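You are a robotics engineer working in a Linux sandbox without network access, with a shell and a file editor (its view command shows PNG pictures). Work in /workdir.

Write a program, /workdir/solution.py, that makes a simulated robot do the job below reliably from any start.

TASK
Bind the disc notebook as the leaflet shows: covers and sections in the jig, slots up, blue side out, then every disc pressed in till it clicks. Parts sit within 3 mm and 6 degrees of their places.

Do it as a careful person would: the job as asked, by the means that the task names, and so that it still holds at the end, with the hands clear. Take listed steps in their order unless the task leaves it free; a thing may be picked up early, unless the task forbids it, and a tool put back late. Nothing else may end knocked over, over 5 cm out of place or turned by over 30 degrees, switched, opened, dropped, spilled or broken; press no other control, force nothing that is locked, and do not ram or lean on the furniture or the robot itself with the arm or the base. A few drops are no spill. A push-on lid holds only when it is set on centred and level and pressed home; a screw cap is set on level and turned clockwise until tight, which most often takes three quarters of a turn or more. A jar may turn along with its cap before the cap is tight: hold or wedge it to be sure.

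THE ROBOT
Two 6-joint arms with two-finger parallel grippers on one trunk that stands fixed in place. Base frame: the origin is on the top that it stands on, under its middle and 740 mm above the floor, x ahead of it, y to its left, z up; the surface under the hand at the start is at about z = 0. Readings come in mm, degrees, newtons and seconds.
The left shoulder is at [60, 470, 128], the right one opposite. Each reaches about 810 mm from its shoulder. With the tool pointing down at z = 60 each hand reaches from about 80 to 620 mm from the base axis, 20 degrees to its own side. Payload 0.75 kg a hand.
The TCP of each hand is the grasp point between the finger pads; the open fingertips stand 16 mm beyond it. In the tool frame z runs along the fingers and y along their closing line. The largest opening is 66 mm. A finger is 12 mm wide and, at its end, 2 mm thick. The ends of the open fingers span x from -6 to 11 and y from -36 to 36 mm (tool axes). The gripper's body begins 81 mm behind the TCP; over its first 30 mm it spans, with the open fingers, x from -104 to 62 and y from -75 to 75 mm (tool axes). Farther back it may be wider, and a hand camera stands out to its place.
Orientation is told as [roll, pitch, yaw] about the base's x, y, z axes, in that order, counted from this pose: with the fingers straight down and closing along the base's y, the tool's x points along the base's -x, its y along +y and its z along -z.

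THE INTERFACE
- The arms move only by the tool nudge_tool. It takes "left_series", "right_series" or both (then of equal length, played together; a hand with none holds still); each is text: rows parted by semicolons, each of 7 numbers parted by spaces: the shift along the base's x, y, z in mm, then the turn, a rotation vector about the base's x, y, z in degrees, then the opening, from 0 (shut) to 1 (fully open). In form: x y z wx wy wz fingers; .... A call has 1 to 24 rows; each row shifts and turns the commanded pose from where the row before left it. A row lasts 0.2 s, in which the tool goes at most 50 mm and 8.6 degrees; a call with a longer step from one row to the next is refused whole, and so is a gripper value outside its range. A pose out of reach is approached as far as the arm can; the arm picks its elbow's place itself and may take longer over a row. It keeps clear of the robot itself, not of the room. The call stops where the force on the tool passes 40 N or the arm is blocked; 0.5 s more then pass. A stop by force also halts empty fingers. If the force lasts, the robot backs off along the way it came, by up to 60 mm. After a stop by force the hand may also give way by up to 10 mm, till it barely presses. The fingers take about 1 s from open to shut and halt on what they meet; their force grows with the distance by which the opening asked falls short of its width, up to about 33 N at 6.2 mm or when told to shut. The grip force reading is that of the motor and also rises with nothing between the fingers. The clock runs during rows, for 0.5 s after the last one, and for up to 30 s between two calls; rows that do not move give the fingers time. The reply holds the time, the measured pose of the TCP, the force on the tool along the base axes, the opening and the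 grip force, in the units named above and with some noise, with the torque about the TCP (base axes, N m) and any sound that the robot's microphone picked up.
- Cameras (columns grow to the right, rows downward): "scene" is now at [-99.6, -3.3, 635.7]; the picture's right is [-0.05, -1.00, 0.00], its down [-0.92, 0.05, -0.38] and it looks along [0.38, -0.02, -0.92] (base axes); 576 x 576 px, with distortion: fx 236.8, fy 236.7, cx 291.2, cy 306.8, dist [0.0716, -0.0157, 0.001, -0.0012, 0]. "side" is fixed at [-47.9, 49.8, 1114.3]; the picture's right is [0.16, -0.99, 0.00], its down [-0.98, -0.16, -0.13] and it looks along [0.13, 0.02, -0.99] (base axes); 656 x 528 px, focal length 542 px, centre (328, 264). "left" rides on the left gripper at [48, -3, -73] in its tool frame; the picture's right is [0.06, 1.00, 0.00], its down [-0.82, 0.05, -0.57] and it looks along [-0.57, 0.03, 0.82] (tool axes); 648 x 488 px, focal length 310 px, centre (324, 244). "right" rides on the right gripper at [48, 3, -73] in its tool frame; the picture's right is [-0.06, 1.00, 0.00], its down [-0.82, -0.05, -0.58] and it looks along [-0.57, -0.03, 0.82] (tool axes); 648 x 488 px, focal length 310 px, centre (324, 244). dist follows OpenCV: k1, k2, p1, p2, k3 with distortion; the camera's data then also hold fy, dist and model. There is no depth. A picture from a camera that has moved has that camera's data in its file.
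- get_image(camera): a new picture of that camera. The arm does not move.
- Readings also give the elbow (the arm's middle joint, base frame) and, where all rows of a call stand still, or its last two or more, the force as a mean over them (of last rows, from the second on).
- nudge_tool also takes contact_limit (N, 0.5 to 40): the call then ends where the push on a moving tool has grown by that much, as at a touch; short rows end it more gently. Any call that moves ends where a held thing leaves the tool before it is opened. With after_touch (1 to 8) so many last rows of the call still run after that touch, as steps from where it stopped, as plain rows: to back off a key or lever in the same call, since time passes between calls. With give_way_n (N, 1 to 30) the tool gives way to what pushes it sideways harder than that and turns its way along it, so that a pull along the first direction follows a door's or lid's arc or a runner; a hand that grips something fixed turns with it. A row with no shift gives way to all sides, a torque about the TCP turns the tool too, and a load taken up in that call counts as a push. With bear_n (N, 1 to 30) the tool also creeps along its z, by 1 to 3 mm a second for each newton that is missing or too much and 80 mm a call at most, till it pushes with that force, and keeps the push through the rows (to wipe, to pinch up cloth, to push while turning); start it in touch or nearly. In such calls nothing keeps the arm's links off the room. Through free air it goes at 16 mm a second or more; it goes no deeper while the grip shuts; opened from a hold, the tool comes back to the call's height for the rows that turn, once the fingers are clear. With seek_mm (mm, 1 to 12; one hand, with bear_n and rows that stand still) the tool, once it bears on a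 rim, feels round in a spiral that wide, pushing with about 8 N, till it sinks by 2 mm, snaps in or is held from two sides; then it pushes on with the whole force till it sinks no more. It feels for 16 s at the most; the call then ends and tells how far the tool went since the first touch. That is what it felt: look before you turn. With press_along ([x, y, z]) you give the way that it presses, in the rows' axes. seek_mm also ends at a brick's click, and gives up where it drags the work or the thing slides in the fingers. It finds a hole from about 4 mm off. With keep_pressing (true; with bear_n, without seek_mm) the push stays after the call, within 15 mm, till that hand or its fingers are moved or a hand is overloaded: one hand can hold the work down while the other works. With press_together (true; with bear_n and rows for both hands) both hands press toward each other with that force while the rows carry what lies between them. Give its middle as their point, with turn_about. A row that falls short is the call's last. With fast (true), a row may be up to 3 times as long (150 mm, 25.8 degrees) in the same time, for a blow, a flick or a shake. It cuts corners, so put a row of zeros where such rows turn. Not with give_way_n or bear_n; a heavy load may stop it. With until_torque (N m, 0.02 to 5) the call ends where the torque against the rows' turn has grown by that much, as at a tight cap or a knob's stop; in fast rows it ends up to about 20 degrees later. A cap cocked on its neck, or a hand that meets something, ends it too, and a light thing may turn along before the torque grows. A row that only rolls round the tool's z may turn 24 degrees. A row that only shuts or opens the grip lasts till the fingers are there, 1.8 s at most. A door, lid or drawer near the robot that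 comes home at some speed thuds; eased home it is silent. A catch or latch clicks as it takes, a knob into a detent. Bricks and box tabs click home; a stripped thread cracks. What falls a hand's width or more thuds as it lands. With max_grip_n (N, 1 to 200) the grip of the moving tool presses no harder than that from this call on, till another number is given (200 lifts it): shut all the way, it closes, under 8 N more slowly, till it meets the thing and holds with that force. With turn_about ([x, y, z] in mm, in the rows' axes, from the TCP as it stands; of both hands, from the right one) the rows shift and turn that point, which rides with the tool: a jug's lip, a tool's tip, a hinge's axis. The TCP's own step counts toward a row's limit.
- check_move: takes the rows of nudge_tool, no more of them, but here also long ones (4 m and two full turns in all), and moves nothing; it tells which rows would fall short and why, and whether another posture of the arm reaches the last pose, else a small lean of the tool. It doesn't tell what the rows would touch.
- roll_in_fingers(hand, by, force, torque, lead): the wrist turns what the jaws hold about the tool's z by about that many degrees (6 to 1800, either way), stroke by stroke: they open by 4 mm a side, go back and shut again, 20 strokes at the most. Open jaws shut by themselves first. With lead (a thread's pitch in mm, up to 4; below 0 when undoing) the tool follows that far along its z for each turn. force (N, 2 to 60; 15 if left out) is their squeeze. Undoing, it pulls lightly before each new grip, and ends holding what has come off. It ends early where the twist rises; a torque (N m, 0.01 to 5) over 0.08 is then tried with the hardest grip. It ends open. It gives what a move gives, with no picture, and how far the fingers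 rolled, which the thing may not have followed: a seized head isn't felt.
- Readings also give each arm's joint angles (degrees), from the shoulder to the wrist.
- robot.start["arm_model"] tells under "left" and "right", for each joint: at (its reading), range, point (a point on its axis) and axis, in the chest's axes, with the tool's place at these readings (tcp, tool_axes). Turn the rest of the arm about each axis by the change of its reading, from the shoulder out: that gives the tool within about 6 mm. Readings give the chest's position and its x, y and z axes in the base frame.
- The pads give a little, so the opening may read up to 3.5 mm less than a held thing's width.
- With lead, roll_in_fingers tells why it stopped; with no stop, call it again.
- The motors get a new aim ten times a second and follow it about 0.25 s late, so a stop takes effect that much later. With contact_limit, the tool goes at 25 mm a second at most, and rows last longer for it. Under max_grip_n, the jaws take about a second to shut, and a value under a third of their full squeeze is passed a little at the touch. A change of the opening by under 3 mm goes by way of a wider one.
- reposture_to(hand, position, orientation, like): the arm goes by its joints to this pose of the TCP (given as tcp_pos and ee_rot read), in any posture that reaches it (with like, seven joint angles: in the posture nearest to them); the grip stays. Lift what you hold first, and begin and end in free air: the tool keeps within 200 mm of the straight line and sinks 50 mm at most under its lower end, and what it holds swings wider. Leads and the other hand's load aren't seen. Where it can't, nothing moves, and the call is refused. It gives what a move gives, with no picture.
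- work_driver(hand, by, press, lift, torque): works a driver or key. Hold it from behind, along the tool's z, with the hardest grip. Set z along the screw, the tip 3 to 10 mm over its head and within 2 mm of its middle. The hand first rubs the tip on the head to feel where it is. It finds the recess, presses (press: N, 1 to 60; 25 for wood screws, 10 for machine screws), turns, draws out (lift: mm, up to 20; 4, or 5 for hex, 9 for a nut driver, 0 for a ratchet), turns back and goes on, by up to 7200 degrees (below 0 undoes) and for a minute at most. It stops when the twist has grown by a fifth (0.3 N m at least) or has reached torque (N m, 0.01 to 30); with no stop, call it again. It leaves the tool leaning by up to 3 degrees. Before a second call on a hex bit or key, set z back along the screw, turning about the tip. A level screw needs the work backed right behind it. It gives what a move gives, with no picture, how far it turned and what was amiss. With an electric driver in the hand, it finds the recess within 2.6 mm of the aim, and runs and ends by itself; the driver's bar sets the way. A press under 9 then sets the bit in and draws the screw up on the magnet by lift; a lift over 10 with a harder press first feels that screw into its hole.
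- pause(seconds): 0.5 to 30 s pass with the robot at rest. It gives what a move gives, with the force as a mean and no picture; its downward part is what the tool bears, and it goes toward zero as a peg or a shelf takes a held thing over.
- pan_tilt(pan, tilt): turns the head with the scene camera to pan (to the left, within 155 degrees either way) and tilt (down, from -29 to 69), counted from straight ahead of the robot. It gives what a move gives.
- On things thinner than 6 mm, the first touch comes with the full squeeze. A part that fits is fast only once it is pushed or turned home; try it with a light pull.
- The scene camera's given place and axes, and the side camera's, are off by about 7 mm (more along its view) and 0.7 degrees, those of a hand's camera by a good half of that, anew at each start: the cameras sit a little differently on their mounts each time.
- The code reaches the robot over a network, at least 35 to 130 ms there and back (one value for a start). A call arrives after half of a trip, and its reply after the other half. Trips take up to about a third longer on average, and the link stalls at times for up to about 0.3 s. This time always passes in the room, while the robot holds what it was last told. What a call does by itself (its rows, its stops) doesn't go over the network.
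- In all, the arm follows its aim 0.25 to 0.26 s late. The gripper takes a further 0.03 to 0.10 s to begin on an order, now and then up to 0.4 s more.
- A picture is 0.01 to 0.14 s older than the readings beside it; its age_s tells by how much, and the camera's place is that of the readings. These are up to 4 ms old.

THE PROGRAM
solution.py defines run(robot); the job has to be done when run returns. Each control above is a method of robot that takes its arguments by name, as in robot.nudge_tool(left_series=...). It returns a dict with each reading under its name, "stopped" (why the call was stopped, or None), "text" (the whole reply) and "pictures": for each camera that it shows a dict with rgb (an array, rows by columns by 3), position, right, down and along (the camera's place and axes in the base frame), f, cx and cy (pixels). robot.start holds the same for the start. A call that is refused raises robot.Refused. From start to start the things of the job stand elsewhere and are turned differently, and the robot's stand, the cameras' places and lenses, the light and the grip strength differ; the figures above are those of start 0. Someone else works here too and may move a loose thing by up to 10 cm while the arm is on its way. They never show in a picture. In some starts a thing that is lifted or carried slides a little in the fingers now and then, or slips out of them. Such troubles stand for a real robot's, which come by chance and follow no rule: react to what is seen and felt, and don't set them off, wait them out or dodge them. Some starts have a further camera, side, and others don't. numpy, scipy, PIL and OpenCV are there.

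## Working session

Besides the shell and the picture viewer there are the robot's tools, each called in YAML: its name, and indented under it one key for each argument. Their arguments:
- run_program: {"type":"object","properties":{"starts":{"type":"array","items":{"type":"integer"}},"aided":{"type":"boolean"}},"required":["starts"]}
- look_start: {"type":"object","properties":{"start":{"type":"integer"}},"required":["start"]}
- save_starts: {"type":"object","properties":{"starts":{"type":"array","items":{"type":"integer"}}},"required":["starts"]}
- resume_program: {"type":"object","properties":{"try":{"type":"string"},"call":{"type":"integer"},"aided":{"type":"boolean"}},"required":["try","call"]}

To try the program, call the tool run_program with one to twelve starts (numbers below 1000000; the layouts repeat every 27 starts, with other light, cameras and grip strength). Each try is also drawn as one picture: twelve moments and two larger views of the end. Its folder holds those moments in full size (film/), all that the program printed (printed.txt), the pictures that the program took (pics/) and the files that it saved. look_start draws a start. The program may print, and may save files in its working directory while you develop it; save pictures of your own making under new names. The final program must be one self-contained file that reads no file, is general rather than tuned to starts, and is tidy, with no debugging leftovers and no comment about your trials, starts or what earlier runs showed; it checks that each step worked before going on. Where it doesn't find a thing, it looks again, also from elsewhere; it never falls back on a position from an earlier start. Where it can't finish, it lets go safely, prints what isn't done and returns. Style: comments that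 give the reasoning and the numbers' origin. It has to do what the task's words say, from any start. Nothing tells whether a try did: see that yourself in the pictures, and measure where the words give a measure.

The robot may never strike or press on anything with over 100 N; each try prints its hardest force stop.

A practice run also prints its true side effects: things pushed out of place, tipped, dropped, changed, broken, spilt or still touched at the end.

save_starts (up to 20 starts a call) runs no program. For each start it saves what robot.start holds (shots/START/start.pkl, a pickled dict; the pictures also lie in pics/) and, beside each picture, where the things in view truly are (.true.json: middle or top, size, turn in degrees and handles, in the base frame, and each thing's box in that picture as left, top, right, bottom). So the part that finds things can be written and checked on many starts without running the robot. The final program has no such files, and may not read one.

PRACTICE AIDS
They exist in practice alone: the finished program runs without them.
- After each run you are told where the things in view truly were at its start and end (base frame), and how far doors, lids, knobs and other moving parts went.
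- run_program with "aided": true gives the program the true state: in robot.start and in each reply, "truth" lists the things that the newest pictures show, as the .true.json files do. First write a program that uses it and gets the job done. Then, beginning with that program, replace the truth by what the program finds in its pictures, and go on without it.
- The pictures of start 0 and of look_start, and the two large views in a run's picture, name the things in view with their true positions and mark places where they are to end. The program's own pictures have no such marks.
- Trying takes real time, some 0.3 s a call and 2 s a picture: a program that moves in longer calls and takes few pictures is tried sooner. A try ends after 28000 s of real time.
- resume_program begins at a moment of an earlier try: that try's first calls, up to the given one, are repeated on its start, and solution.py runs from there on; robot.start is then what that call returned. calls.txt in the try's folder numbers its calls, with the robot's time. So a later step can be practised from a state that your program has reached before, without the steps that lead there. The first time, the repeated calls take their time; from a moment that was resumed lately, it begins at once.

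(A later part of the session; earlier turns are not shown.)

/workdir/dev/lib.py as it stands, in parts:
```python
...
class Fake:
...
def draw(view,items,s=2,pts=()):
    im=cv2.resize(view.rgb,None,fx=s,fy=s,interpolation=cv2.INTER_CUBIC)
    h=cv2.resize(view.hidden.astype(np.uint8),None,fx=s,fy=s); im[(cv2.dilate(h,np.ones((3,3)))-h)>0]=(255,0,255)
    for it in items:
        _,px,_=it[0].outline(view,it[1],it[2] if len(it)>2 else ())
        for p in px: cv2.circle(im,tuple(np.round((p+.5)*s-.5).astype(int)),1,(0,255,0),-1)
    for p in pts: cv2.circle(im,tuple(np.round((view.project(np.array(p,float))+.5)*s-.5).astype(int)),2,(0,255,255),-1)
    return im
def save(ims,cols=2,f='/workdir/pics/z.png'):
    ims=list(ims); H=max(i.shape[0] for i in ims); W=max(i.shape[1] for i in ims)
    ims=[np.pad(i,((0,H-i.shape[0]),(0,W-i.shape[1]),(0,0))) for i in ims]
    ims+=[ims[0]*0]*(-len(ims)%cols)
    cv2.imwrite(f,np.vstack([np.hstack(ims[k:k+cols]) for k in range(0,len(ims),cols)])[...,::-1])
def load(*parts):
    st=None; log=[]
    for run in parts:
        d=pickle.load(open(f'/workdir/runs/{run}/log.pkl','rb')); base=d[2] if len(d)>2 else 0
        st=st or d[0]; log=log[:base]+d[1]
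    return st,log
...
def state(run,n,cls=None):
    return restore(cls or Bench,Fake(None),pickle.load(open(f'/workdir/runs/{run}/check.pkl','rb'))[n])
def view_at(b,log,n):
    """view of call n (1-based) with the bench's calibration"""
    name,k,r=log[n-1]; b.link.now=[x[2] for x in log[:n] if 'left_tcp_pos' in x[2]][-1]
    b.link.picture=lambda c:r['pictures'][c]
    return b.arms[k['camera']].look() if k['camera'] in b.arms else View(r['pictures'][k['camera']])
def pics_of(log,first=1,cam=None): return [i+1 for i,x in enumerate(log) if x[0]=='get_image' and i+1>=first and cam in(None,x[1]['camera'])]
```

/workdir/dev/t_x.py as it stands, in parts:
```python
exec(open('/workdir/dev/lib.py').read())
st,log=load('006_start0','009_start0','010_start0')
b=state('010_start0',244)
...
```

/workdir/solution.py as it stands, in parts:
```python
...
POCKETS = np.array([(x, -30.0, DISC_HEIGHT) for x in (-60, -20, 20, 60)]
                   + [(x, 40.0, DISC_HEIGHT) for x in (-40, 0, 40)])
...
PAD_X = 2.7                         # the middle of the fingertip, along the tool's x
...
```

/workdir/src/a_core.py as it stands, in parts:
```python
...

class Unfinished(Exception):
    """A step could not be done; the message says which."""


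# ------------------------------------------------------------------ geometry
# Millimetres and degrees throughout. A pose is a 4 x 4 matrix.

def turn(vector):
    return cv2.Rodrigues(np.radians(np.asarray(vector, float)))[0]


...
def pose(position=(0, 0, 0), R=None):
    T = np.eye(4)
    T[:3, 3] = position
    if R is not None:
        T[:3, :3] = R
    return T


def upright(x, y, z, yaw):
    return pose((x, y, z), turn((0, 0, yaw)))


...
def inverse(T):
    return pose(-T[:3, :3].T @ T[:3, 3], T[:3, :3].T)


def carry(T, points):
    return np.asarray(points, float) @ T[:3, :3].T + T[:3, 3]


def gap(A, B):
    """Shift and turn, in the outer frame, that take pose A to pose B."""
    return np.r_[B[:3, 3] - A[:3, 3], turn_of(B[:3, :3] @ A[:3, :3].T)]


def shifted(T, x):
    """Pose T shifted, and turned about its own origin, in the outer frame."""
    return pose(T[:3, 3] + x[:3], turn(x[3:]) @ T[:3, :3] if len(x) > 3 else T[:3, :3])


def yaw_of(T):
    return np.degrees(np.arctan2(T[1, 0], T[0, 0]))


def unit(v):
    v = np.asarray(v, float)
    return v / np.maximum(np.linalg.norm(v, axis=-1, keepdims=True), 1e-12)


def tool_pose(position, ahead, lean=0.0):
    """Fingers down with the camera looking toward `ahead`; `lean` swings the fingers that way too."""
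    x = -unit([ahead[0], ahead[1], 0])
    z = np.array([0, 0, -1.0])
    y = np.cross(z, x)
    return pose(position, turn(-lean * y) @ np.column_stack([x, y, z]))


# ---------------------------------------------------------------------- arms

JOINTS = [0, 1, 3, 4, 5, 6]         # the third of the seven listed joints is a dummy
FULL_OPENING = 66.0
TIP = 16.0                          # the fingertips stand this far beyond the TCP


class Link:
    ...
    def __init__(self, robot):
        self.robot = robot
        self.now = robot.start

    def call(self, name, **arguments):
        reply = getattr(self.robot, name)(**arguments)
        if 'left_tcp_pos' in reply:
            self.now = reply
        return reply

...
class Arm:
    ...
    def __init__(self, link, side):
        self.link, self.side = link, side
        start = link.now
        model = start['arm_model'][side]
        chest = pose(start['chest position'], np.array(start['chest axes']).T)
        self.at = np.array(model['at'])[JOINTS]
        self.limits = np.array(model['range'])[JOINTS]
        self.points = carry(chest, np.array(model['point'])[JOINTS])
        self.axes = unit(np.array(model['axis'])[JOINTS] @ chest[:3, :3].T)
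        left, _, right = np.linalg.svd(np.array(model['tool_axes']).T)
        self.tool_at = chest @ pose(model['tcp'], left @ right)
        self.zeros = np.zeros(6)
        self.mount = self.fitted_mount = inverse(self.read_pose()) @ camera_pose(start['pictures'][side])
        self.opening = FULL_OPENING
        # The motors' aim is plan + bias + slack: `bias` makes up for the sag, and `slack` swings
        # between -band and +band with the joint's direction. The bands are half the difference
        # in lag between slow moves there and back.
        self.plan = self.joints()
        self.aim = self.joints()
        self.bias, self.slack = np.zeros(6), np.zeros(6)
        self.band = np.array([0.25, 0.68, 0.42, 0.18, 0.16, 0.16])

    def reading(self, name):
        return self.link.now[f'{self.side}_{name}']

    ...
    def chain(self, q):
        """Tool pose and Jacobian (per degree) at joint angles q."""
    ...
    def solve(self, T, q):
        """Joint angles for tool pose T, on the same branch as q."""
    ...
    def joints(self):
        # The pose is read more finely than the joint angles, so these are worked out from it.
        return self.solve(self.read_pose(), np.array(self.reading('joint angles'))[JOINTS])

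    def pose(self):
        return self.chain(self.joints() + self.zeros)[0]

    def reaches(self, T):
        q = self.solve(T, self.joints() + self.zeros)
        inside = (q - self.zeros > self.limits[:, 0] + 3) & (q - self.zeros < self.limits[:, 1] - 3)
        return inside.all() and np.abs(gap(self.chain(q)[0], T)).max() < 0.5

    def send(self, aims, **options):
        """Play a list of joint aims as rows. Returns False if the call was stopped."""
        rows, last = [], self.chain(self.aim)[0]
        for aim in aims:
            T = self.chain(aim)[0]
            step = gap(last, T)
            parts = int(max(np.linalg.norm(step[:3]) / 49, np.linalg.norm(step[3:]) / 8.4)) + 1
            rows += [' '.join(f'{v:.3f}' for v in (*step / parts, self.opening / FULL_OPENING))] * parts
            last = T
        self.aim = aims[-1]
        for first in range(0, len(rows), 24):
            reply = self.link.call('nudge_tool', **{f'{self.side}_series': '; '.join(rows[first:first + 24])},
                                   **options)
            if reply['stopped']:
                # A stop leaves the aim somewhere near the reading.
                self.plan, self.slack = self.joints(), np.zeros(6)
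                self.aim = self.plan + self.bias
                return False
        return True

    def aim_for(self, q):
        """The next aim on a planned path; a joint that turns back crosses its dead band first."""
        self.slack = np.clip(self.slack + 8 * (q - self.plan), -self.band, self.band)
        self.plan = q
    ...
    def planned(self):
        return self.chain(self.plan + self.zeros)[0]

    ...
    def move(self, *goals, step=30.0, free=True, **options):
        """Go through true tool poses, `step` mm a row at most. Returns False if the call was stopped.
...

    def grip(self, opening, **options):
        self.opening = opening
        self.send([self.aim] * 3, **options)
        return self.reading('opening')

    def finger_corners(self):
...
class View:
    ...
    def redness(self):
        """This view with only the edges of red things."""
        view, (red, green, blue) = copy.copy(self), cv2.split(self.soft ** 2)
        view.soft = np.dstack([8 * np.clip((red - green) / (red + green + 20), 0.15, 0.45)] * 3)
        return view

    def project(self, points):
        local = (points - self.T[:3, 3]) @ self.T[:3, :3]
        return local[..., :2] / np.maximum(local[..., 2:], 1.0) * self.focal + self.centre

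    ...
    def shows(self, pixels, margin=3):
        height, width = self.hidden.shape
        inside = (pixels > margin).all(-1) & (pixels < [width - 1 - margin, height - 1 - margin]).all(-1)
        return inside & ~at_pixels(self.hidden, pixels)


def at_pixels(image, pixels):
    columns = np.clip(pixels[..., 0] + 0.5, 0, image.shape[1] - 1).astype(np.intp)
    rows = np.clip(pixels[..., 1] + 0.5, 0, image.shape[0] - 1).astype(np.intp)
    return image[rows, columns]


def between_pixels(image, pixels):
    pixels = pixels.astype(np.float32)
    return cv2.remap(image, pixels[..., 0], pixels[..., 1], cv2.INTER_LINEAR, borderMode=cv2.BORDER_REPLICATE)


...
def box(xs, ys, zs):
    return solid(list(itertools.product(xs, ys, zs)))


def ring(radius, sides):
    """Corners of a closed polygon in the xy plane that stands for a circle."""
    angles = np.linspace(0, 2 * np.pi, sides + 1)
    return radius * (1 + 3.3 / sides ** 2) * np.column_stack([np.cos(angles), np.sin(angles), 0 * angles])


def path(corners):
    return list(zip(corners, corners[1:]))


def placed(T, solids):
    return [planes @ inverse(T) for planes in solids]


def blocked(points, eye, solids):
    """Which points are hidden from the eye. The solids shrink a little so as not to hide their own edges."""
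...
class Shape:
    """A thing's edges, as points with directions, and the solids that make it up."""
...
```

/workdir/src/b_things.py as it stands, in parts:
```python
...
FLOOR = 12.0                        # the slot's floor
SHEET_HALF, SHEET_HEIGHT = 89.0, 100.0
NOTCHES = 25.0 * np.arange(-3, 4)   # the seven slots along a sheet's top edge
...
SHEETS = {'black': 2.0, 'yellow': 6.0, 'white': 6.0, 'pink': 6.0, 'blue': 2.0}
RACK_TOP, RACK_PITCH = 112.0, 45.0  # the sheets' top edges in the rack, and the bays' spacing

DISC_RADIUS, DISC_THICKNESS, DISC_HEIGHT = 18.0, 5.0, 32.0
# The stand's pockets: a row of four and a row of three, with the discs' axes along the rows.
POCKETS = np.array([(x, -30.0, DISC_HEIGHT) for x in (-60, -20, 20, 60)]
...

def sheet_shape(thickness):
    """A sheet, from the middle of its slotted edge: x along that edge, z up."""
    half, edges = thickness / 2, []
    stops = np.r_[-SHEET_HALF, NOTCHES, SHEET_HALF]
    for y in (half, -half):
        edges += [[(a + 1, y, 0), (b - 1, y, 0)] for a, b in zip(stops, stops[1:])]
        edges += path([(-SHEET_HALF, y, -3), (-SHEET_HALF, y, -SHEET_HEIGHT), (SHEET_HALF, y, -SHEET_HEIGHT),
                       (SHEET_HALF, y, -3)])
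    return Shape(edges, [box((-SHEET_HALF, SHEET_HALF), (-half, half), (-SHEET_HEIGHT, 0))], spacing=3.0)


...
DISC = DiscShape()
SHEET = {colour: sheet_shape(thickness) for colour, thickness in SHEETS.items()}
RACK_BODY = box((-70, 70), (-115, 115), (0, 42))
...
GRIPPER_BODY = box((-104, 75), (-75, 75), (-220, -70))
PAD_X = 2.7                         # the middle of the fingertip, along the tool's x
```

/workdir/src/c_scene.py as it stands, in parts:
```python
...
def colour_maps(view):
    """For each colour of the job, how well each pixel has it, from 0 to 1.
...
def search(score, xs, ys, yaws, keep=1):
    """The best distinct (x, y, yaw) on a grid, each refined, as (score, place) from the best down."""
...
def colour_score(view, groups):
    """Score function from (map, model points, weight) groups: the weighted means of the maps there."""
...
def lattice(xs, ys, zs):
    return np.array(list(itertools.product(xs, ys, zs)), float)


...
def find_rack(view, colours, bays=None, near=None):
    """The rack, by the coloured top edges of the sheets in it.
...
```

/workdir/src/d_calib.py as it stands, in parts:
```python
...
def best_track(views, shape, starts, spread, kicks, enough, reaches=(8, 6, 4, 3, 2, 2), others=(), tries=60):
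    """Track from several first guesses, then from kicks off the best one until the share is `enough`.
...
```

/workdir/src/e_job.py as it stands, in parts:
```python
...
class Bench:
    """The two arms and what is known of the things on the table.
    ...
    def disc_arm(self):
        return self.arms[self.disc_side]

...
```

View /workdir/pics/z.png

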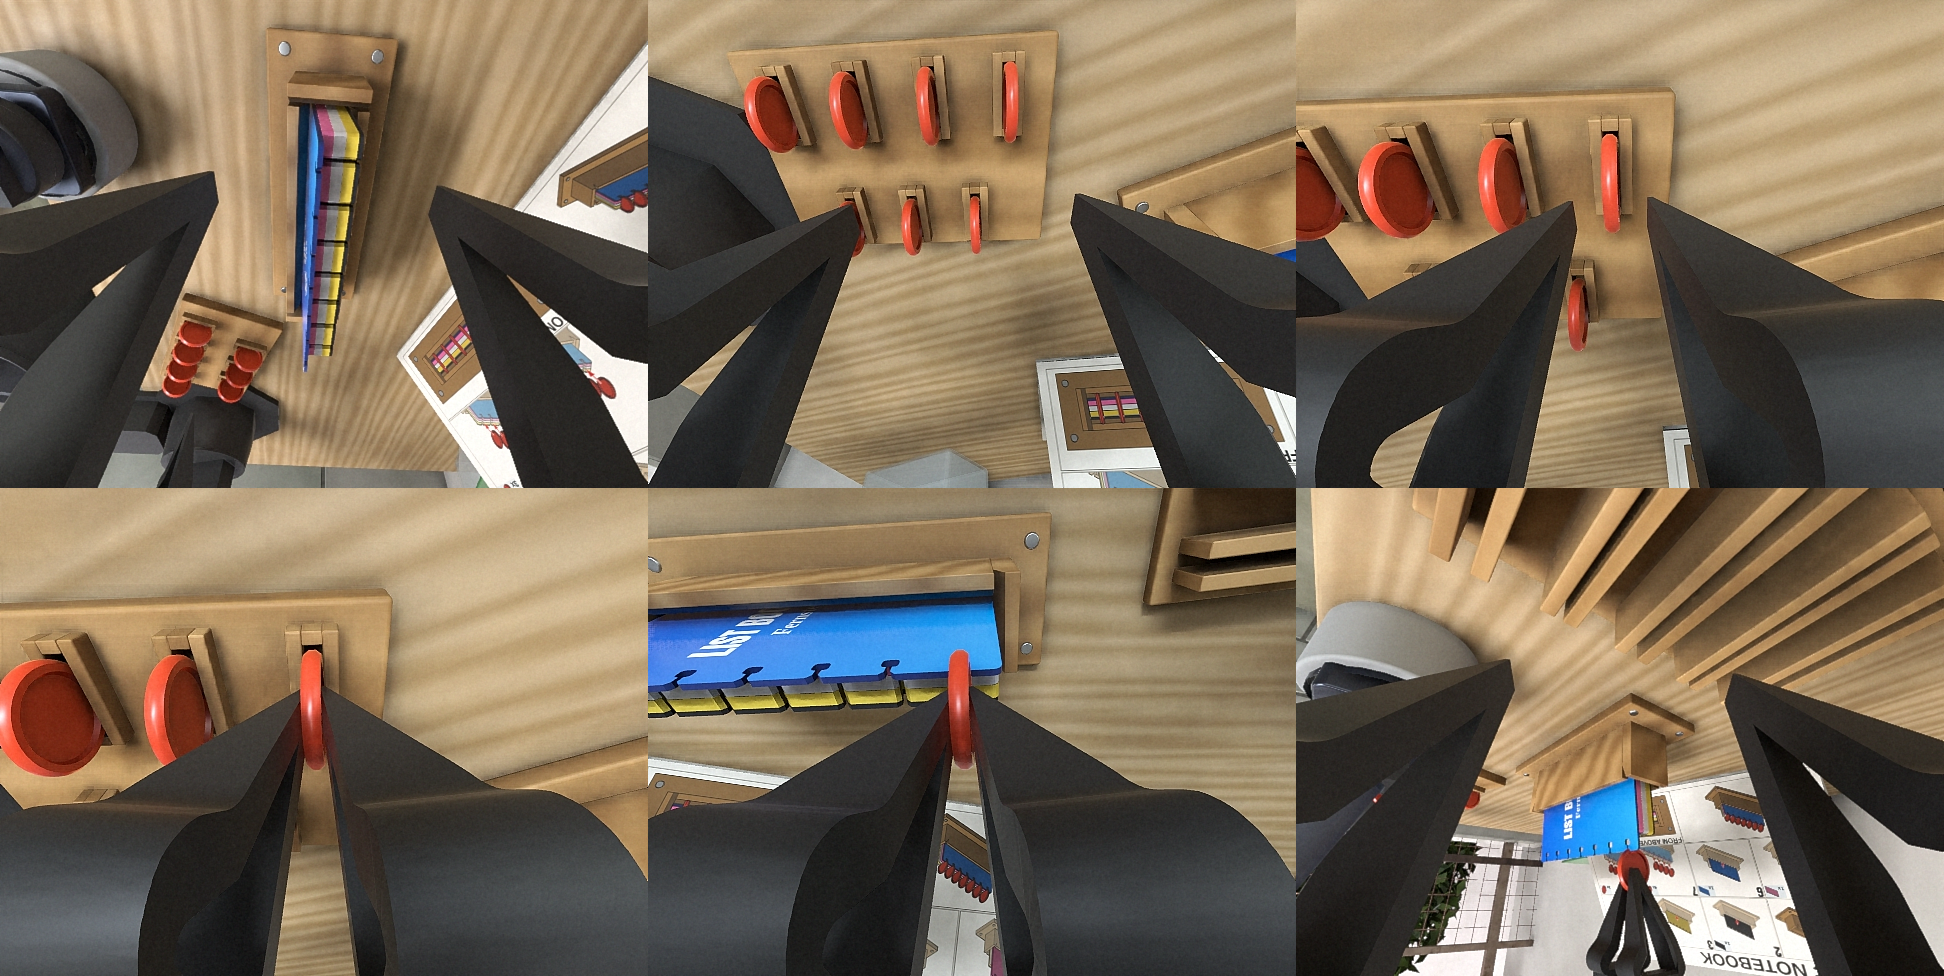

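```bash
cd /workdir; cat > dev/t_reach.py <<'E'
exec(open('/workdir/dev/lib.py').read())
L=pickle.load(open('/workdir/dev/layouts.pkl','rb'))
def margin(a,T,q0):
    q=a.solve(T,q0); e=np.abs(gap(a.chain(q)[0],T)).max()
    m=np.minimum(q-a.limits[:,0],a.limits[:,1]-q)
    return (-99,0) if e>.5 else (int(m.min()),int(m.argmin()))
for i in range(27):
    st=pickle.load(open(f'/workdir/shots/{i}/start.pkl','rb')); b=Bench(Fake(st))
    if i==0: print(b.arms['left'].limits,b.arms['right'].limits)
    j,r,s,_=L[i]; J=upright(j[0,3]-5,j[1,3],0,90 if r[1]>0 else -90); R=upright(r[0],r[1],0,r[2]+180)
    a,o=(b.arms['left'],b.arms['right'])[::1 if r[1]>0 else -1]
    qa=a.solve(J@tool_pose((150,0,200),(-1,0)),a.joints()); qo=o.solve(J@tool_pose((-150,0,200),(1,0)),o.joints())
    row={}
    for lean in (0,15):
        row[f'view{lean}']=min(margin(a,R@tool_pose((60,y,195),(-1,0),lean),qa) for y in(-108,0,108))
    for lean in (0,15,25):
        G=tool_pose((0,0,-18),(-1,0),lean)@pose((-PAD_X,0,-TIP))
        row[f'g{lean}']=min([margin(a,R@pose((0,y,z))@G,qa) for y in(-90,0,90) for z in (112,230)]+[margin(a,J@pose((0,0,z))@G,qa) for z in (112,230)])
    row['obs']=margin(o,J@tool_pose((-200,150,115),(200,-150),27),qo)
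    out=np.sign(J[0,1])
    row['disc']=min(margin(o,J@tool_pose((x,0,z),(0,out)),qo) for x in(-75,75) for z in(130,190))
    if s:
        S=upright(s[0],s[1],0,s[2]); sg=np.sign(S[0,1])
        row['st']=min(margin(o,S@tool_pose((p[0],p[1],z),(0,sg)),qo) for p in POCKETS for z in (46,100,190))
    print(i,row)
E
python3 dev/t_reach.py
```

```text
[[-175.00  175.00]
 [-104.00   70.00]
 [   2.00  178.00]
 [-175.00  175.00]
 [-105.00  126.00]
 [-175.00  175.00]] [[-175.00  175.00]
 [-104.00   70.00]
 [   2.00  178.00]
 [-175.00  175.00]
 [-105.00  126.00]
 [-175.00  175.00]]
0 {'view0': (40, 4), 'view15': (46, 2), 'g0': (-99, 0), 'g15': (39, 4), 'g25': (33, 2), 'obs': (31, 2), 'disc': (25, 4), 'st': (21, 2)}
1 {'view0': (39, 4), 'view15': (44, 2), 'g0': (-99, 0), 'g15': (38, 2), 'g25': (31, 2), 'obs': (35, 2), 'disc': (30, 4), 'st': (27, 2)}
2 {'view0': (37, 4), 'view15': (42, 2), 'g0': (24, 4), 'g15': (33, 2), 'g25': (27, 2), 'obs': (41, 2), 'disc': (-99, 0), 'st': (19, 2)}
3 {'view0': (41, 4), 'view15': (47, 2), 'g0': (-99, 0), 'g15': (39, 4), 'g25': (34, 2), 'obs': (31, 2), 'disc': (26, 4), 'st': (25, 2)}
4 {'view0': (40, 4), 'view15': (46, 2), 'g0': (-99, 0), 'g15': (37, 4), 'g25': (33, 2), 'obs': (30, 2), 'disc': (29, 4), 'st': (19, 2)}
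5 {'view0': (37, 4), 'view15': (42, 2), 'g0': (26, 4), 'g15': (34, 2), 'g25': (27, 2), 'obs': (43, 2), 'disc': (-99, 0)}
6 {'view0': (39, 4), 'view15': (44, 2), 'g0': (-99, 0), 'g15': (38, 2), 'g25': (31, 2), 'obs': (30, 2), 'disc': (27, 4), 'st': (24, 2)}
7 {'view0': (40, 4), 'view15': (46, 2), 'g0': (-99, 0), 'g15': (39, 4), 'g25': (34, 2), 'obs': (31, 2), 'disc': (25, 4), 'st': (36, 2)}
8 {'view0': (35, 4), 'view15': (41, 2), 'g0': (25, 4), 'g15': (31, 2), 'g25': (24, 2), 'obs': (41, 2), 'disc': (-99, 0)}
9 {'view0': (36, 4), 'view15': (41, 2), 'g0': (22, 4), 'g15': (32, 2), 'g25': (26, 2), 'obs': (38, 2), 'disc': (-99, 0), 'st': (22, 2)}
10 {'view0': (36, 4), 'view15': (41, 2), 'g0': (21, 4), 'g15': (33, 2), 'g25': (26, 2), 'obs': (38, 2), 'disc': (-99, 0), 'st': (30, 2)}
11 {'view0': (39, 4), 'view15': (44, 2), 'g0': (26, 4), 'g15': (37, 2), 'g25': (30, 2), 'obs': (43, 2), 'disc': (-99, 0), 'st': (22, 2)}
12 {'view0': (37, 4), 'view15': (43, 2), 'g0': (-99, 0), 'g15': (34, 2), 'g25': (27, 2), 'obs': (49, 2), 'disc': (33, 4), 'st': (20, 2)}
13 {'view0': (39, 4), 'view15': (44, 2), 'g0': (-99, 0), 'g15': (37, 2), 'g25': (30, 2), 'obs': (29, 2), 'disc': (29, 4), 'st': (36, 2)}
14 {'view0': (36, 4), 'view15': (42, 2), 'g0': (-99, 0), 'g15': (34, 2), 'g25': (27, 2), 'obs': (30, 2), 'disc': (28, 4), 'st': (17, 2)}
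15 {'view0': (39, 4), 'view15': (45, 2), 'g0': (-99, 0), 'g15': (38, 2), 'g25': (31, 2), 'obs': (30, 2), 'disc': (29, 4), 'st': (22, 2)}
16 {'view0': (38, 4), 'view15': (44, 2), 'g0': (-99, 0), 'g15': (37, 2), 'g25': (31, 2), 'obs': (30, 2), 'disc': (27, 4), 'st': (23, 2)}
17 {'view0': (40, 4), 'view15': (46, 2), 'g0': (12, 4), 'g15': (39, 2), 'g25': (32, 2), 'obs': (35, 0), 'disc': (30, 4)}
18 {'view0': (38, 4), 'view15': (43, 2), 'g0': (-99, 0), 'g15': (35, 4), 'g25': (29, 2), 'obs': (29, 2), 'disc': (29, 4), 'st': (24, 2)}
19 {'view0': (39, 4), 'view15': (45, 2), 'g0': (-99, 0), 'g15': (38, 4), 'g25': (31, 2), 'obs': (30, 2), 'disc': (27, 4), 'st': (21, 2)}
20 {'view0': (37, 4), 'view15': (42, 2), 'g0': (-99, 0), 'g15': (35, 2), 'g25': (28, 2), 'obs': (31, 2), 'disc': (26, 4), 'st': (37, 2)}
21 {'view0': (36, 4), 'view15': (41, 2), 'g0': (25, 4), 'g15': (33, 2), 'g25': (26, 2), 'obs': (43, 2), 'disc': (-99, 0), 'st': (21, 2)}
22 {'view0': (36, 4), 'view15': (42, 2), 'g0': (-99, 0), 'g15': (32, 2), 'g25': (26, 2), 'obs': (34, 2), 'disc': (29, 4), 'st': (19, 2)}
23 {'view0': (37, 4), 'view15': (42, 2), 'g0': (-99, 0), 'g15': (34, 2), 'g25': (27, 2), 'obs': (29, 2), 'disc': (27, 4), 'st': (29, 2)}
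24 {'view0': (40, 4), 'view15': (47, 2), 'g0': (-99, 0), 'g15': (39, 4), 'g25': (34, 2), 'obs': (31, 2), 'disc': (27, 4), 'st': (25, 2)}
25 {'view0': (32, 4), 'view15': (39, 2), 'g0': (25, 4), 'g15': (28, 2), 'g25': (22, 2), 'obs': (42, 2), 'disc': (-99, 0)}
26 {'view0': (38, 4), 'view15': (44, 2), 'g0': (-99, 0), 'g15': (37, 2), 'g25': (30, 2), 'obs': (31, 2), 'disc': (26, 4), 'st': (24, 2)}
```

```bash
cd /workdir; cat > dev/t_reach.py <<'E'
exec(open('/workdir/dev/lib.py').read())
st=pickle.load(open(f'/workdir/shots/0/start.pkl','rb')); b=Bench(Fake(st)); o=b.arms['right']; a=b.arms['left']
print(o.points,o.tool_at[:3,3])
for jx,jy in ((205,-50),(205,0),(155,0),(100,-50),(205,10)):
  J=upright(jx,jy,0,90)
  q0=o.solve(J@tool_pose((-150,0,200),(1,0)),o.joints())
  for lean in (0,12):
    row=[]
    for z in (119,135,145,160,175):
        T=J@tool_pose((75,0,z-2),(0,-1),lean)@pose((-PAD_X,0,-TIP)); q=o.solve(T,q0); row.append(int(q[2]) if np.abs(gap(o.chain(q)[0],T)).max()<.5 else None)
    print(jx,jy,lean,row)
for jx,jy in ((205,-60),(100,-55)):
  J=upright(jx,jy,0,90); q0=a.solve(J@tool_pose((150,0,200),(-1,0)),a.joints())
  for lean in (10,15,20,25):
    row=[]
    for z in (112,200,225,240,260):
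        T=J@tool_pose((0,0,z-18),(-1,0),lean)@pose((-PAD_X,0,-TIP)); q=a.solve(T,q0); row.append(int(q[2]) if np.abs(gap(a.chain(q)[0],T)).max()<.5 else None)
    print(jx,jy,lean,row)
E
python3 dev/t_reach.py
```

```text
[[  60.10 -470.00   80.10]
 [  60.10 -470.00  128.10]
 [  54.40 -474.10  433.90]
 [ 209.20 -362.00  492.80]
 [ 286.60 -306.00  522.30]
 [ 285.10 -307.20  417.50]] [ 283.90 -308.20  322.50]
205 -50 0 [58, 55, 53, 49, 45]
205 -50 12 [63, 60, 59, 55, 52]
205 0 0 [26, 14, None, None, None]
205 0 12 [37, 32, 28, 17, None]
155 0 0 [37, 31, 27, 13, None]
155 0 12 [42, 38, 35, 29, 18]
100 -50 0 [66, 63, 61, 58, 55]
100 -50 12 [67, 65, 63, 60, 57]
205 10 0 [None, None, None, None, None]
205 10 12 [28, 18, None, None, None]
205 -60 10 [62, 44, 35, 26, None]
205 -60 15 [69, 54, 47, 42, 34]
205 -60 20 [76, 62, 57, 53, 47]
205 -60 25 [82, 70, 65, 61, 56]
100 -55 10 [71, 56, 49, 45, 37]
100 -55 15 [78, 64, 58, 55, 49]
100 -55 20 [84, 71, 66, 63, 58]
100 -55 25 [90, 78, 73, 70, 66]
```

```bash
cd /workdir; python3 - <<'E'
exec(open('/workdir/dev/lib.py').read())
st,log=load('006_start0','009_start0','010_start0','012_start0')
print(log[246][2].get('heard'),repr(log[246][2]['text'][-200:]))
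b=state('010_start0',244)
v=view_at(b,log,243); m=colour_maps(v)
print([ (n,log[n-1][1]['camera']) for n in pics_of(log,244)])
E
ls runs/012_start0/film
```

```text
snap "ht joints allow a turn about the tool's z of: [100.0, -240.0]\nchest position: [0.1, -0.0, 128.1]\nchest axes: [[1.0, 0.0, 0.0], [0.0, 1.0, 0.0], [0.0, 0.0, 1.0]]\nhead pan, tilt: [0.1, 68.1]\nheard: snap"
[(244, 'left'), (251, 'left'), (265, 'left'), (278, 'left')]
00_388s.png
01_388s.png
02_411s.png
03_411s.png
04_411s.png
05_433s.png
06_433s.png
07_457s.png
08_457s.png
09_457s.png
10_462s.png
11_462s.png
```

```bash
cd /workdir; python3 - <<'E'
s=open('src/a_core.py').read()
s=s.replace('''class Unfinished(Exception):
    """A step could not be done; the message says which."""
''','''class Unfinished(Exception):
    """A step could not be done; the message says which."""


class Slipped(Exception):
    """What the hand held has left it."""
''')
s=s.replace('''def yaw_of(T):''','''def raised(T, dz):
    return shifted(T, (0, 0, dz))


def yaw_of(T):''')
s=s.replace('''    return pose(position, turn(-lean * y) @ np.column_stack([x, y, z]))
''','''    return pose(position, turn(-lean * y) @ np.column_stack([x, y, z]))


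def tips_at(position, ahead, lean=0.0):
    """The same, but with the middle of the fingertips at `position`."""
    return tool_pose(position, ahead, lean) @ pose((-PAD_X, 0, -TIP))
''')
s=s.replace('''TIP = 16.0                          # the fingertips stand this far beyond the TCP
''','''TIP = 16.0                          # the fingertips stand this far beyond the TCP
PAD_X = 2.7                         # the middle of the fingertip, along the tool's x
''')
s=s.replace('''        self.now = robot.start

    def call(self, name, **arguments):
        reply = getattr(self.robot, name)(**arguments)
''','''        self.now = robot.start
        self.clicks = 0

    def call(self, name, **arguments):
        reply = getattr(self.robot, name)(**arguments)
        self.clicks += any(word in str(reply.get('heard')) for word in ('snap', 'click'))
''')
s=s.replace('''        self.opening = FULL_OPENING
        # The''','''        self.opening = FULL_OPENING
        self.held_width = 0.0
        # The''')
s=s.replace('''                self.aim = self.plan + self.bias
                return False
        return True
''','''                self.aim = self.plan + self.bias
                break
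        if self.reading('opening') < 0.4 * self.held_width:
            self.held_width = 0.0
            raise Slipped
        return not reply['stopped']
''')
s=s.replace('''    def grip(self, opening, **options):
        self.opening = opening
        self.send([self.aim] * 3, **options)
        return self.reading('opening')
''','''    def lower(self, goal, step=6.0):
        """Go down to a pose where something may be in the way. Returns False if the hand is held up.

        The arm gives about 1 mm per newton, so stages of 18 mm keep the force low; in free air it
        ends up to 6 mm off.
        """
        start = self.planned()
        whole = gap(start, goal)
        stages = int(np.linalg.norm(whole[:3]) / 18) + 1
        for part in np.arange(1, stages + 1) / stages:
            if not self.move(shifted(start, whole * part), step=step, free=False):
                return False
            if self.pose()[2, 3] - self.planned()[2, 3] > 8:
                return False
        return True

    def grip(self, opening):
        self.opening, self.held_width = opening, 0.0
        self.send([self.aim] * 3)
        return self.reading('opening')

    def take(self, thickness):
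        """Shut the fingers and say whether they hold something this thick (the pads give up to 3.5 mm)."""
        width = self.grip(0)
        if max(0.6, thickness - 3.5) <= width <= thickness + 1:
            self.held_width = width
        return self.held_width > 0
''')
s=s.replace('''    def reaches(self, T):
        q = self.solve(T, self.joints() + self.zeros)
        inside = (q - self.zeros > self.limits[:, 0] + 3) & (q - self.zeros < self.limits[:, 1] - 3)
        return inside.all() and np.abs(gap(self.chain(q)[0], T)).max() < 0.5
''','''    def reaches(self, T):
        """Whether a pose is within the joints' limits, with the elbow well short of straight (about 9)."""
        q = self.solve(T, self.joints() + self.zeros)
        inside = (q - self.zeros > self.limits[:, 0] + 3) & (q - self.zeros < self.limits[:, 1] - 3)
        return inside.all() and q[2] > 30 and np.abs(gap(self.chain(q)[0], T)).max() < 0.5
''')
open('src/a_core.py','w').write(s)

s=open('src/b_things.py').read()
s=s.replace('''PAD_X = 2.7                         # the middle of the fingertip, along the tool's x
''','')
s=s.replace('''def sheet_shape(thickness):
    """A sheet, from the middle of its slotted edge: x along that edge, z up."""
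    half, edges = thickness / 2, []
    stops = np.r_[-SHEET_HALF, NOTCHES, SHEET_HALF]
    for y in (half, -half):
        edges += [[(a + 1, y, 0), (b - 1, y, 0)] for a, b in zip(stops, stops[1:])]
        edges += path([(-SHEET_HALF, y, -3), (-SHEET_HALF, y, -SHEET_HEIGHT), (SHEET_HALF, y, -SHEET_HEIGHT),
                       (SHEET_HALF, y, -3)])
    return Shape(edges, [box((-SHEET_HALF, SHEET_HALF), (-half, half), (-SHEET_HEIGHT, 0))], spacing=3.0)
''','''def sheets_shape(places):
    """Parallel sheets (colour: its y), from the middle of their slotted edges: x along these, z up."""
    edges, solids = [], []
    stops = np.r_[-SHEET_HALF, NOTCHES, SHEET_HALF]
    for colour, middle in places.items():
        faces = middle - SHEETS[colour] / 2, middle + SHEETS[colour] / 2
        solids.append(box((-SHEET_HALF, SHEET_HALF), faces, (-SHEET_HEIGHT, 0)))
        for y in faces:
            edges += [[(a + 1, y, 0), (b - 1, y, 0)] for a, b in zip(stops, stops[1:])]
            edges += path([(-SHEET_HALF, y, -3), (-SHEET_HALF, y, -SHEET_HEIGHT), (SHEET_HALF, y, -SHEET_HEIGHT),
                           (SHEET_HALF, y, -3)])
    return Shape(edges, solids, spacing=3.0)
''')
s=s.replace("SHEET = {colour: sheet_shape(thickness) for colour, thickness in SHEETS.items()}","SHEET = {colour: sheets_shape({colour: 0}) for colour in SHEETS}")
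s=s.replace('''RACK_TOP, RACK_PITCH = 112.0, 45.0  # the sheets' top edges in the rack, and the bays' spacing
''','''TOP = FLOOR + SHEET_HEIGHT          # the sheets' top edges, in the jig and in the rack alike
RACK_PITCH = 45.0                   # the spacing of the rack's bays
''')
s=s.replace('''DISC_RADIUS, DISC_THICKNESS, DISC_HEIGHT = 18.0, 5.0, 32.0
''','''DISC_RADIUS, DISC_THICKNESS = 18.0, 5.0
DISC_HEIGHT, SEAT = 32.0, TOP + 7   # a disc's middle in the stand, and at the bottom of a notch
''')
open('src/b_things.py','w').write(s)
s=open('src/c_scene.py').read().replace('RACK_TOP','TOP')
s+='''

def colour_at(views, colour, points, hidden_by=()):
    """How well the model points that the views show have a colour, from 0 to 1."""
    values = [[]]
    for view in views:
        pixels = view.project(points)
        seen = view.shows(pixels) & ~blocked(points, view.T[:3, 3], hidden_by)
        values.append(at_pixels(colour_maps(view)[colour], pixels[seen]))
    values = np.concatenate(values)
    return float(values.mean()) if len(values) else 0.0


def find_pack(view, jig, front):
    """The white section's top edge in the jig, from above. Returns its pose and the score (0 to 1).

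    Across the slot it is the band between a pink and a yellow one; along it, the notches are
    dark lines.
    """
    maps = colour_maps(view)
    pink, yellow = (cv2.GaussianBlur(maps[colour], (0, 0), 1.5) for colour in ('pink', 'yellow'))
    light = view.soft.max(2)
    lines = np.clip((cv2.GaussianBlur(light, (0, 0), 5) - cv2.GaussianBlur(light, (0, 0), 1.2)) / 2, -1, 1)
    tabs = (np.r_[NOTCHES[1:] - 12.5, -84, 84][:, None] + (-3, 0, 3)).ravel()

    def band(*ys):
        return lattice(tabs, front * np.array(ys), [TOP])

    across = colour_score(view, [(pink, band(3.6, 5, 7), 0.5), (yellow, band(-3.6, -5, -7), 0.5),
                                 (pink + yellow, band(-2.4, 0, 2.4), -1.0)])
    along = colour_score(view, [(lines, lattice(NOTCHES, np.arange(-7, 8, 2), [TOP - 1]), 0.3)])

    def score(grid):
        places = np.c_[carry(jig, grid * (1, 1, 0))[:, :2], yaw_of(jig) + grid[:, 2]]
        return across(places) + along(places)

    fit, (x, y, yaw) = search(score, np.arange(-4, 4.1), np.arange(-12, 12.1), np.arange(-1, 1.1, 0.5))[0]
    return jig @ upright(x, y, TOP, yaw), fit


def held_disc(view, tool):
    """The middle of the disc between the pads in the tool frame, or None.

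    The hand's camera lies in the disc's plane, so it sees a red bar whose two ends are tangents.
    """
    eye = carry(inverse(tool), view.T[:3, 3]) * (1, 0, 1)
    pads = np.array([PAD_X, 0, TIP - 4]) - eye
    angles = np.arctan2(pads[0], pads[2]) + np.radians(np.arange(-25, 25.01, 0.05))
    rays = np.column_stack([np.sin(angles), 0 * angles, np.cos(angles)])
    points = eye + np.linalg.norm(pads) * rays + lattice([0], (-1, -0.5, 0, 0.5, 1), [0])[:, None]
    red = between_pixels(view.redness().soft, view.project(carry(tool, points)))[..., 0].max(0) > 2.4
    # Highlights on the rim leave short gaps in the bar.
    red = cv2.morphologyEx(red.astype(np.uint8)[None], cv2.MORPH_CLOSE, np.ones((1, 21)))[0] > 0
    gaps, middle = np.flatnonzero(~red), len(red) // 2
    if not red[middle] or not len(gaps) or not gaps[0] < middle < gaps[-1]:
        return None
    first, last = gaps[gaps < middle][-1], gaps[gaps > middle][0]
    centre = eye + unit(rays[first] + rays[last]) * DISC_RADIUS / np.sin((angles[last] - angles[first]) / 2)
    return centre if np.linalg.norm(centre - eye - pads) < DISC_RADIUS + 4 else None
'''
open('src/c_scene.py','w').write(s)
E
cat > dev/t_x.py <<'E'
exec(open('/workdir/dev/lib.py').read())
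st,log=load('006_start0','009_start0','010_start0')
b=state('010_start0',244)
for n in (238,243):
    v=view_at(b,log,n); print(n,held_disc(v,b.disc_arm.pose()))
for n in (212,224,243):
    v=view_at(b,log,n); t0=time.time(); T,f=find_pack(v,b.jig,1); print(n,gap(np.eye(4),inverse(b.jig)@T),f,time.time()-t0,[(t['centre'],t['tilt']) for t in log[n-1][2]['truth'] if 'white' in t['name']])
left=list(SHEETS)
for c,n in (('black',52),('yellow',84),('white',115),('pink',147),('blue',179)):
    vs=[view_at(b,log,n-2),view_at(b,log,n)]; t0=time.time()
    G=sheets_shape({k:RACK_PITCH*b.bays[k] for k in left})
    starts=[find_rack(v,left,b.bays,(b.rack,24,8))[0] for v in vs]
    f=best_track(vs,G,[raised(T,TOP) for T in starts],(6,6,1.5,0.3,0.5,3),(3,3,1,0,0,1),0.8,others=placed(b.rack,[RACK_BODY]),tries=10)
    P={k:f.T@pose((0,RACK_PITCH*b.bays[k],0)) for k in left}
    others=placed(b.rack,[RACK_BODY])+[s for k in left if k!=c for s in placed(P[k],SHEET[k].solids)]
    g=best_track(vs,SHEET[c],[P[c]],(2,3,0.7,2,0.5,0.7),(1,2,0,1,0,0.3),0.85,others=others,tries=10)
    pts=carry(g.T,lattice(np.r_[NOTCHES[1:]-12.5,-84,84],[0],[0]))
    print(c,f.T[:3,3],round(yaw_of(f.T),1),round(f.share,2),gap(np.eye(4),inverse(P[c])@g.T),round(g.share,2),{k:round(colour_at(vs,k,pts),2) for k in SHEETS},round(time.time()-t0,1))
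    if c!='blue':
        side=np.sign(carry(inverse(P['blue']),vs[0].T[:3,3])[1]); pts=carry(P['blue'],lattice(np.arange(-80,81,10),[side*1.5],(-15,-25,-35)))
        print('    blue face',side,colour_at(vs[:1],'blue',pts,placed(f.T,G.solids)))
    left.remove(c)
E
python3 dev/t_x.py
```

```text
238 [ 2.97  0.00 11.94]
243 [-1.85  0.00 20.12]
212 [  1.90  -6.60 112.00   0.00   0.00  -0.02] 0.9613067081996373 0.06895709037780762 [([207.0, -50.0, 62.0], 5)]
224 [  2.00  -6.40 112.00   0.00   0.00   0.00] 0.9291995536713372 0.06737995147705078 [([207.0, -50.0, 62.0], 5)]
243 [  0.90  -4.60 112.00   0.00   0.00  -0.23] 0.4473062862752509 0.0729227066040039 [([207.0, -50.0, 62.0], 5)]
black [ 96.63 206.10 111.25] 93.9 0.63 [-0.24  2.54  1.42 -1.39 -0.36  0.05] 0.73 {'black': 1.0, 'yellow': 0.0, 'white': 0.0, 'pink': 0.0, 'blue': 0.0} 1.2
    blue face 1.0 1.0
yellow [ 96.59 206.70 111.06] 93.9 0.7 [-0.23  0.13  0.96  0.10 -0.19  0.02] 0.92 {'black': 0.0, 'yellow': 1.0, 'white': 0.0, 'pink': 0.0, 'blue': 0.0} 0.8
    blue face 1.0 0.7965963878029702
white [ 96.08 207.32 110.16] 94.0 0.71 [-0.01  0.06  1.25  0.04 -0.00 -0.03] 0.98 {'black': 0.0, 'yellow': 0.0, 'white': 1.0, 'pink': 0.0, 'blue': 0.0} 0.7
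    blue face -1.0 0.10795344441544776
pink [ 97.04 205.54 111.93] 93.9 0.81 [-0.06  0.01  0.03  0.04 -0.07 -0.02] 0.92 {'black': 0.0, 'yellow': 0.0, 'white': 0.0, 'pink': 1.0, 'blue': 0.0} 0.4
    blue face 1.0 1.0
blue [ 98.77 207.04 113.01] 94.0 0.8 [-0.03 -0.01  0.04  0.08 -0.05  0.01] 0.81 {'black': 0.04, 'yellow': 0.0, 'white': 0.0, 'pink': 0.0, 'blue': 0.81} 0.6
```

```bash
cd /workdir; cat > dev/t_x.py <<'E'
exec(open('/workdir/dev/lib.py').read())
st,log=load('006_start0','009_start0','010_start0')
b=state('010_start0',244); ims=[]
for n in (238,243):
    v=view_at(b,log,n); tool=b.disc_arm.pose(); c=held_disc(v,tool)
    pts=carry(tool,c+ring(18,36)[:,[0,2,1]])
    im=draw(v,[],5,pts); ims.append(im[5*140:5*300,5*280:5*350])
    r=v.redness(); r.rgb=np.clip((r.soft-1.2)*100,0,255).astype(np.uint8); ims.append(draw(r,[],5)[5*140:5*300,5*280:5*350])
    print(v.rgb[155:285:4,313].T)
save(ims,4)
E
python3 dev/t_x.py
```

```text
[[185  12 218 236 244 252 254 254 255 254 255 253 252 253 242 238 226 229 207 189 180 167 158 143 145 143 126 129 123 115 135 151 160]
 [147   4  99  92  90  95  95  97 101  97 103 104 109 114 103 100  92  95  78  72  67  60  56  45  49  45  41  48  46  42  60  69 124]
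 [106   0  60  55  52  59  61  64  69  67  74  77  86  92  81  81  75  78  62  54  49  42  40  27  33  28  28  33  31  34  48  54  84]]
[[ 69  68 210 218 220 228 223 225 226 224 223 222 219 215 208 201 199 196 181 161 151 147 136 133 137 142 131 118 106 104 120 148 150]
 [173 167  98  81  77  83  76  80  80  79  82  81  83  89  86  91  90  84  73  61  55  51  44  41  43  48  43  43  41  45  69  92 130]
 [246 244  81  59  52  55  48  52  55  54  56  60  63  70  72  78  76  72  62  49  41  37  31  27  29  31  30  33  31  38  61  85  96]]
```

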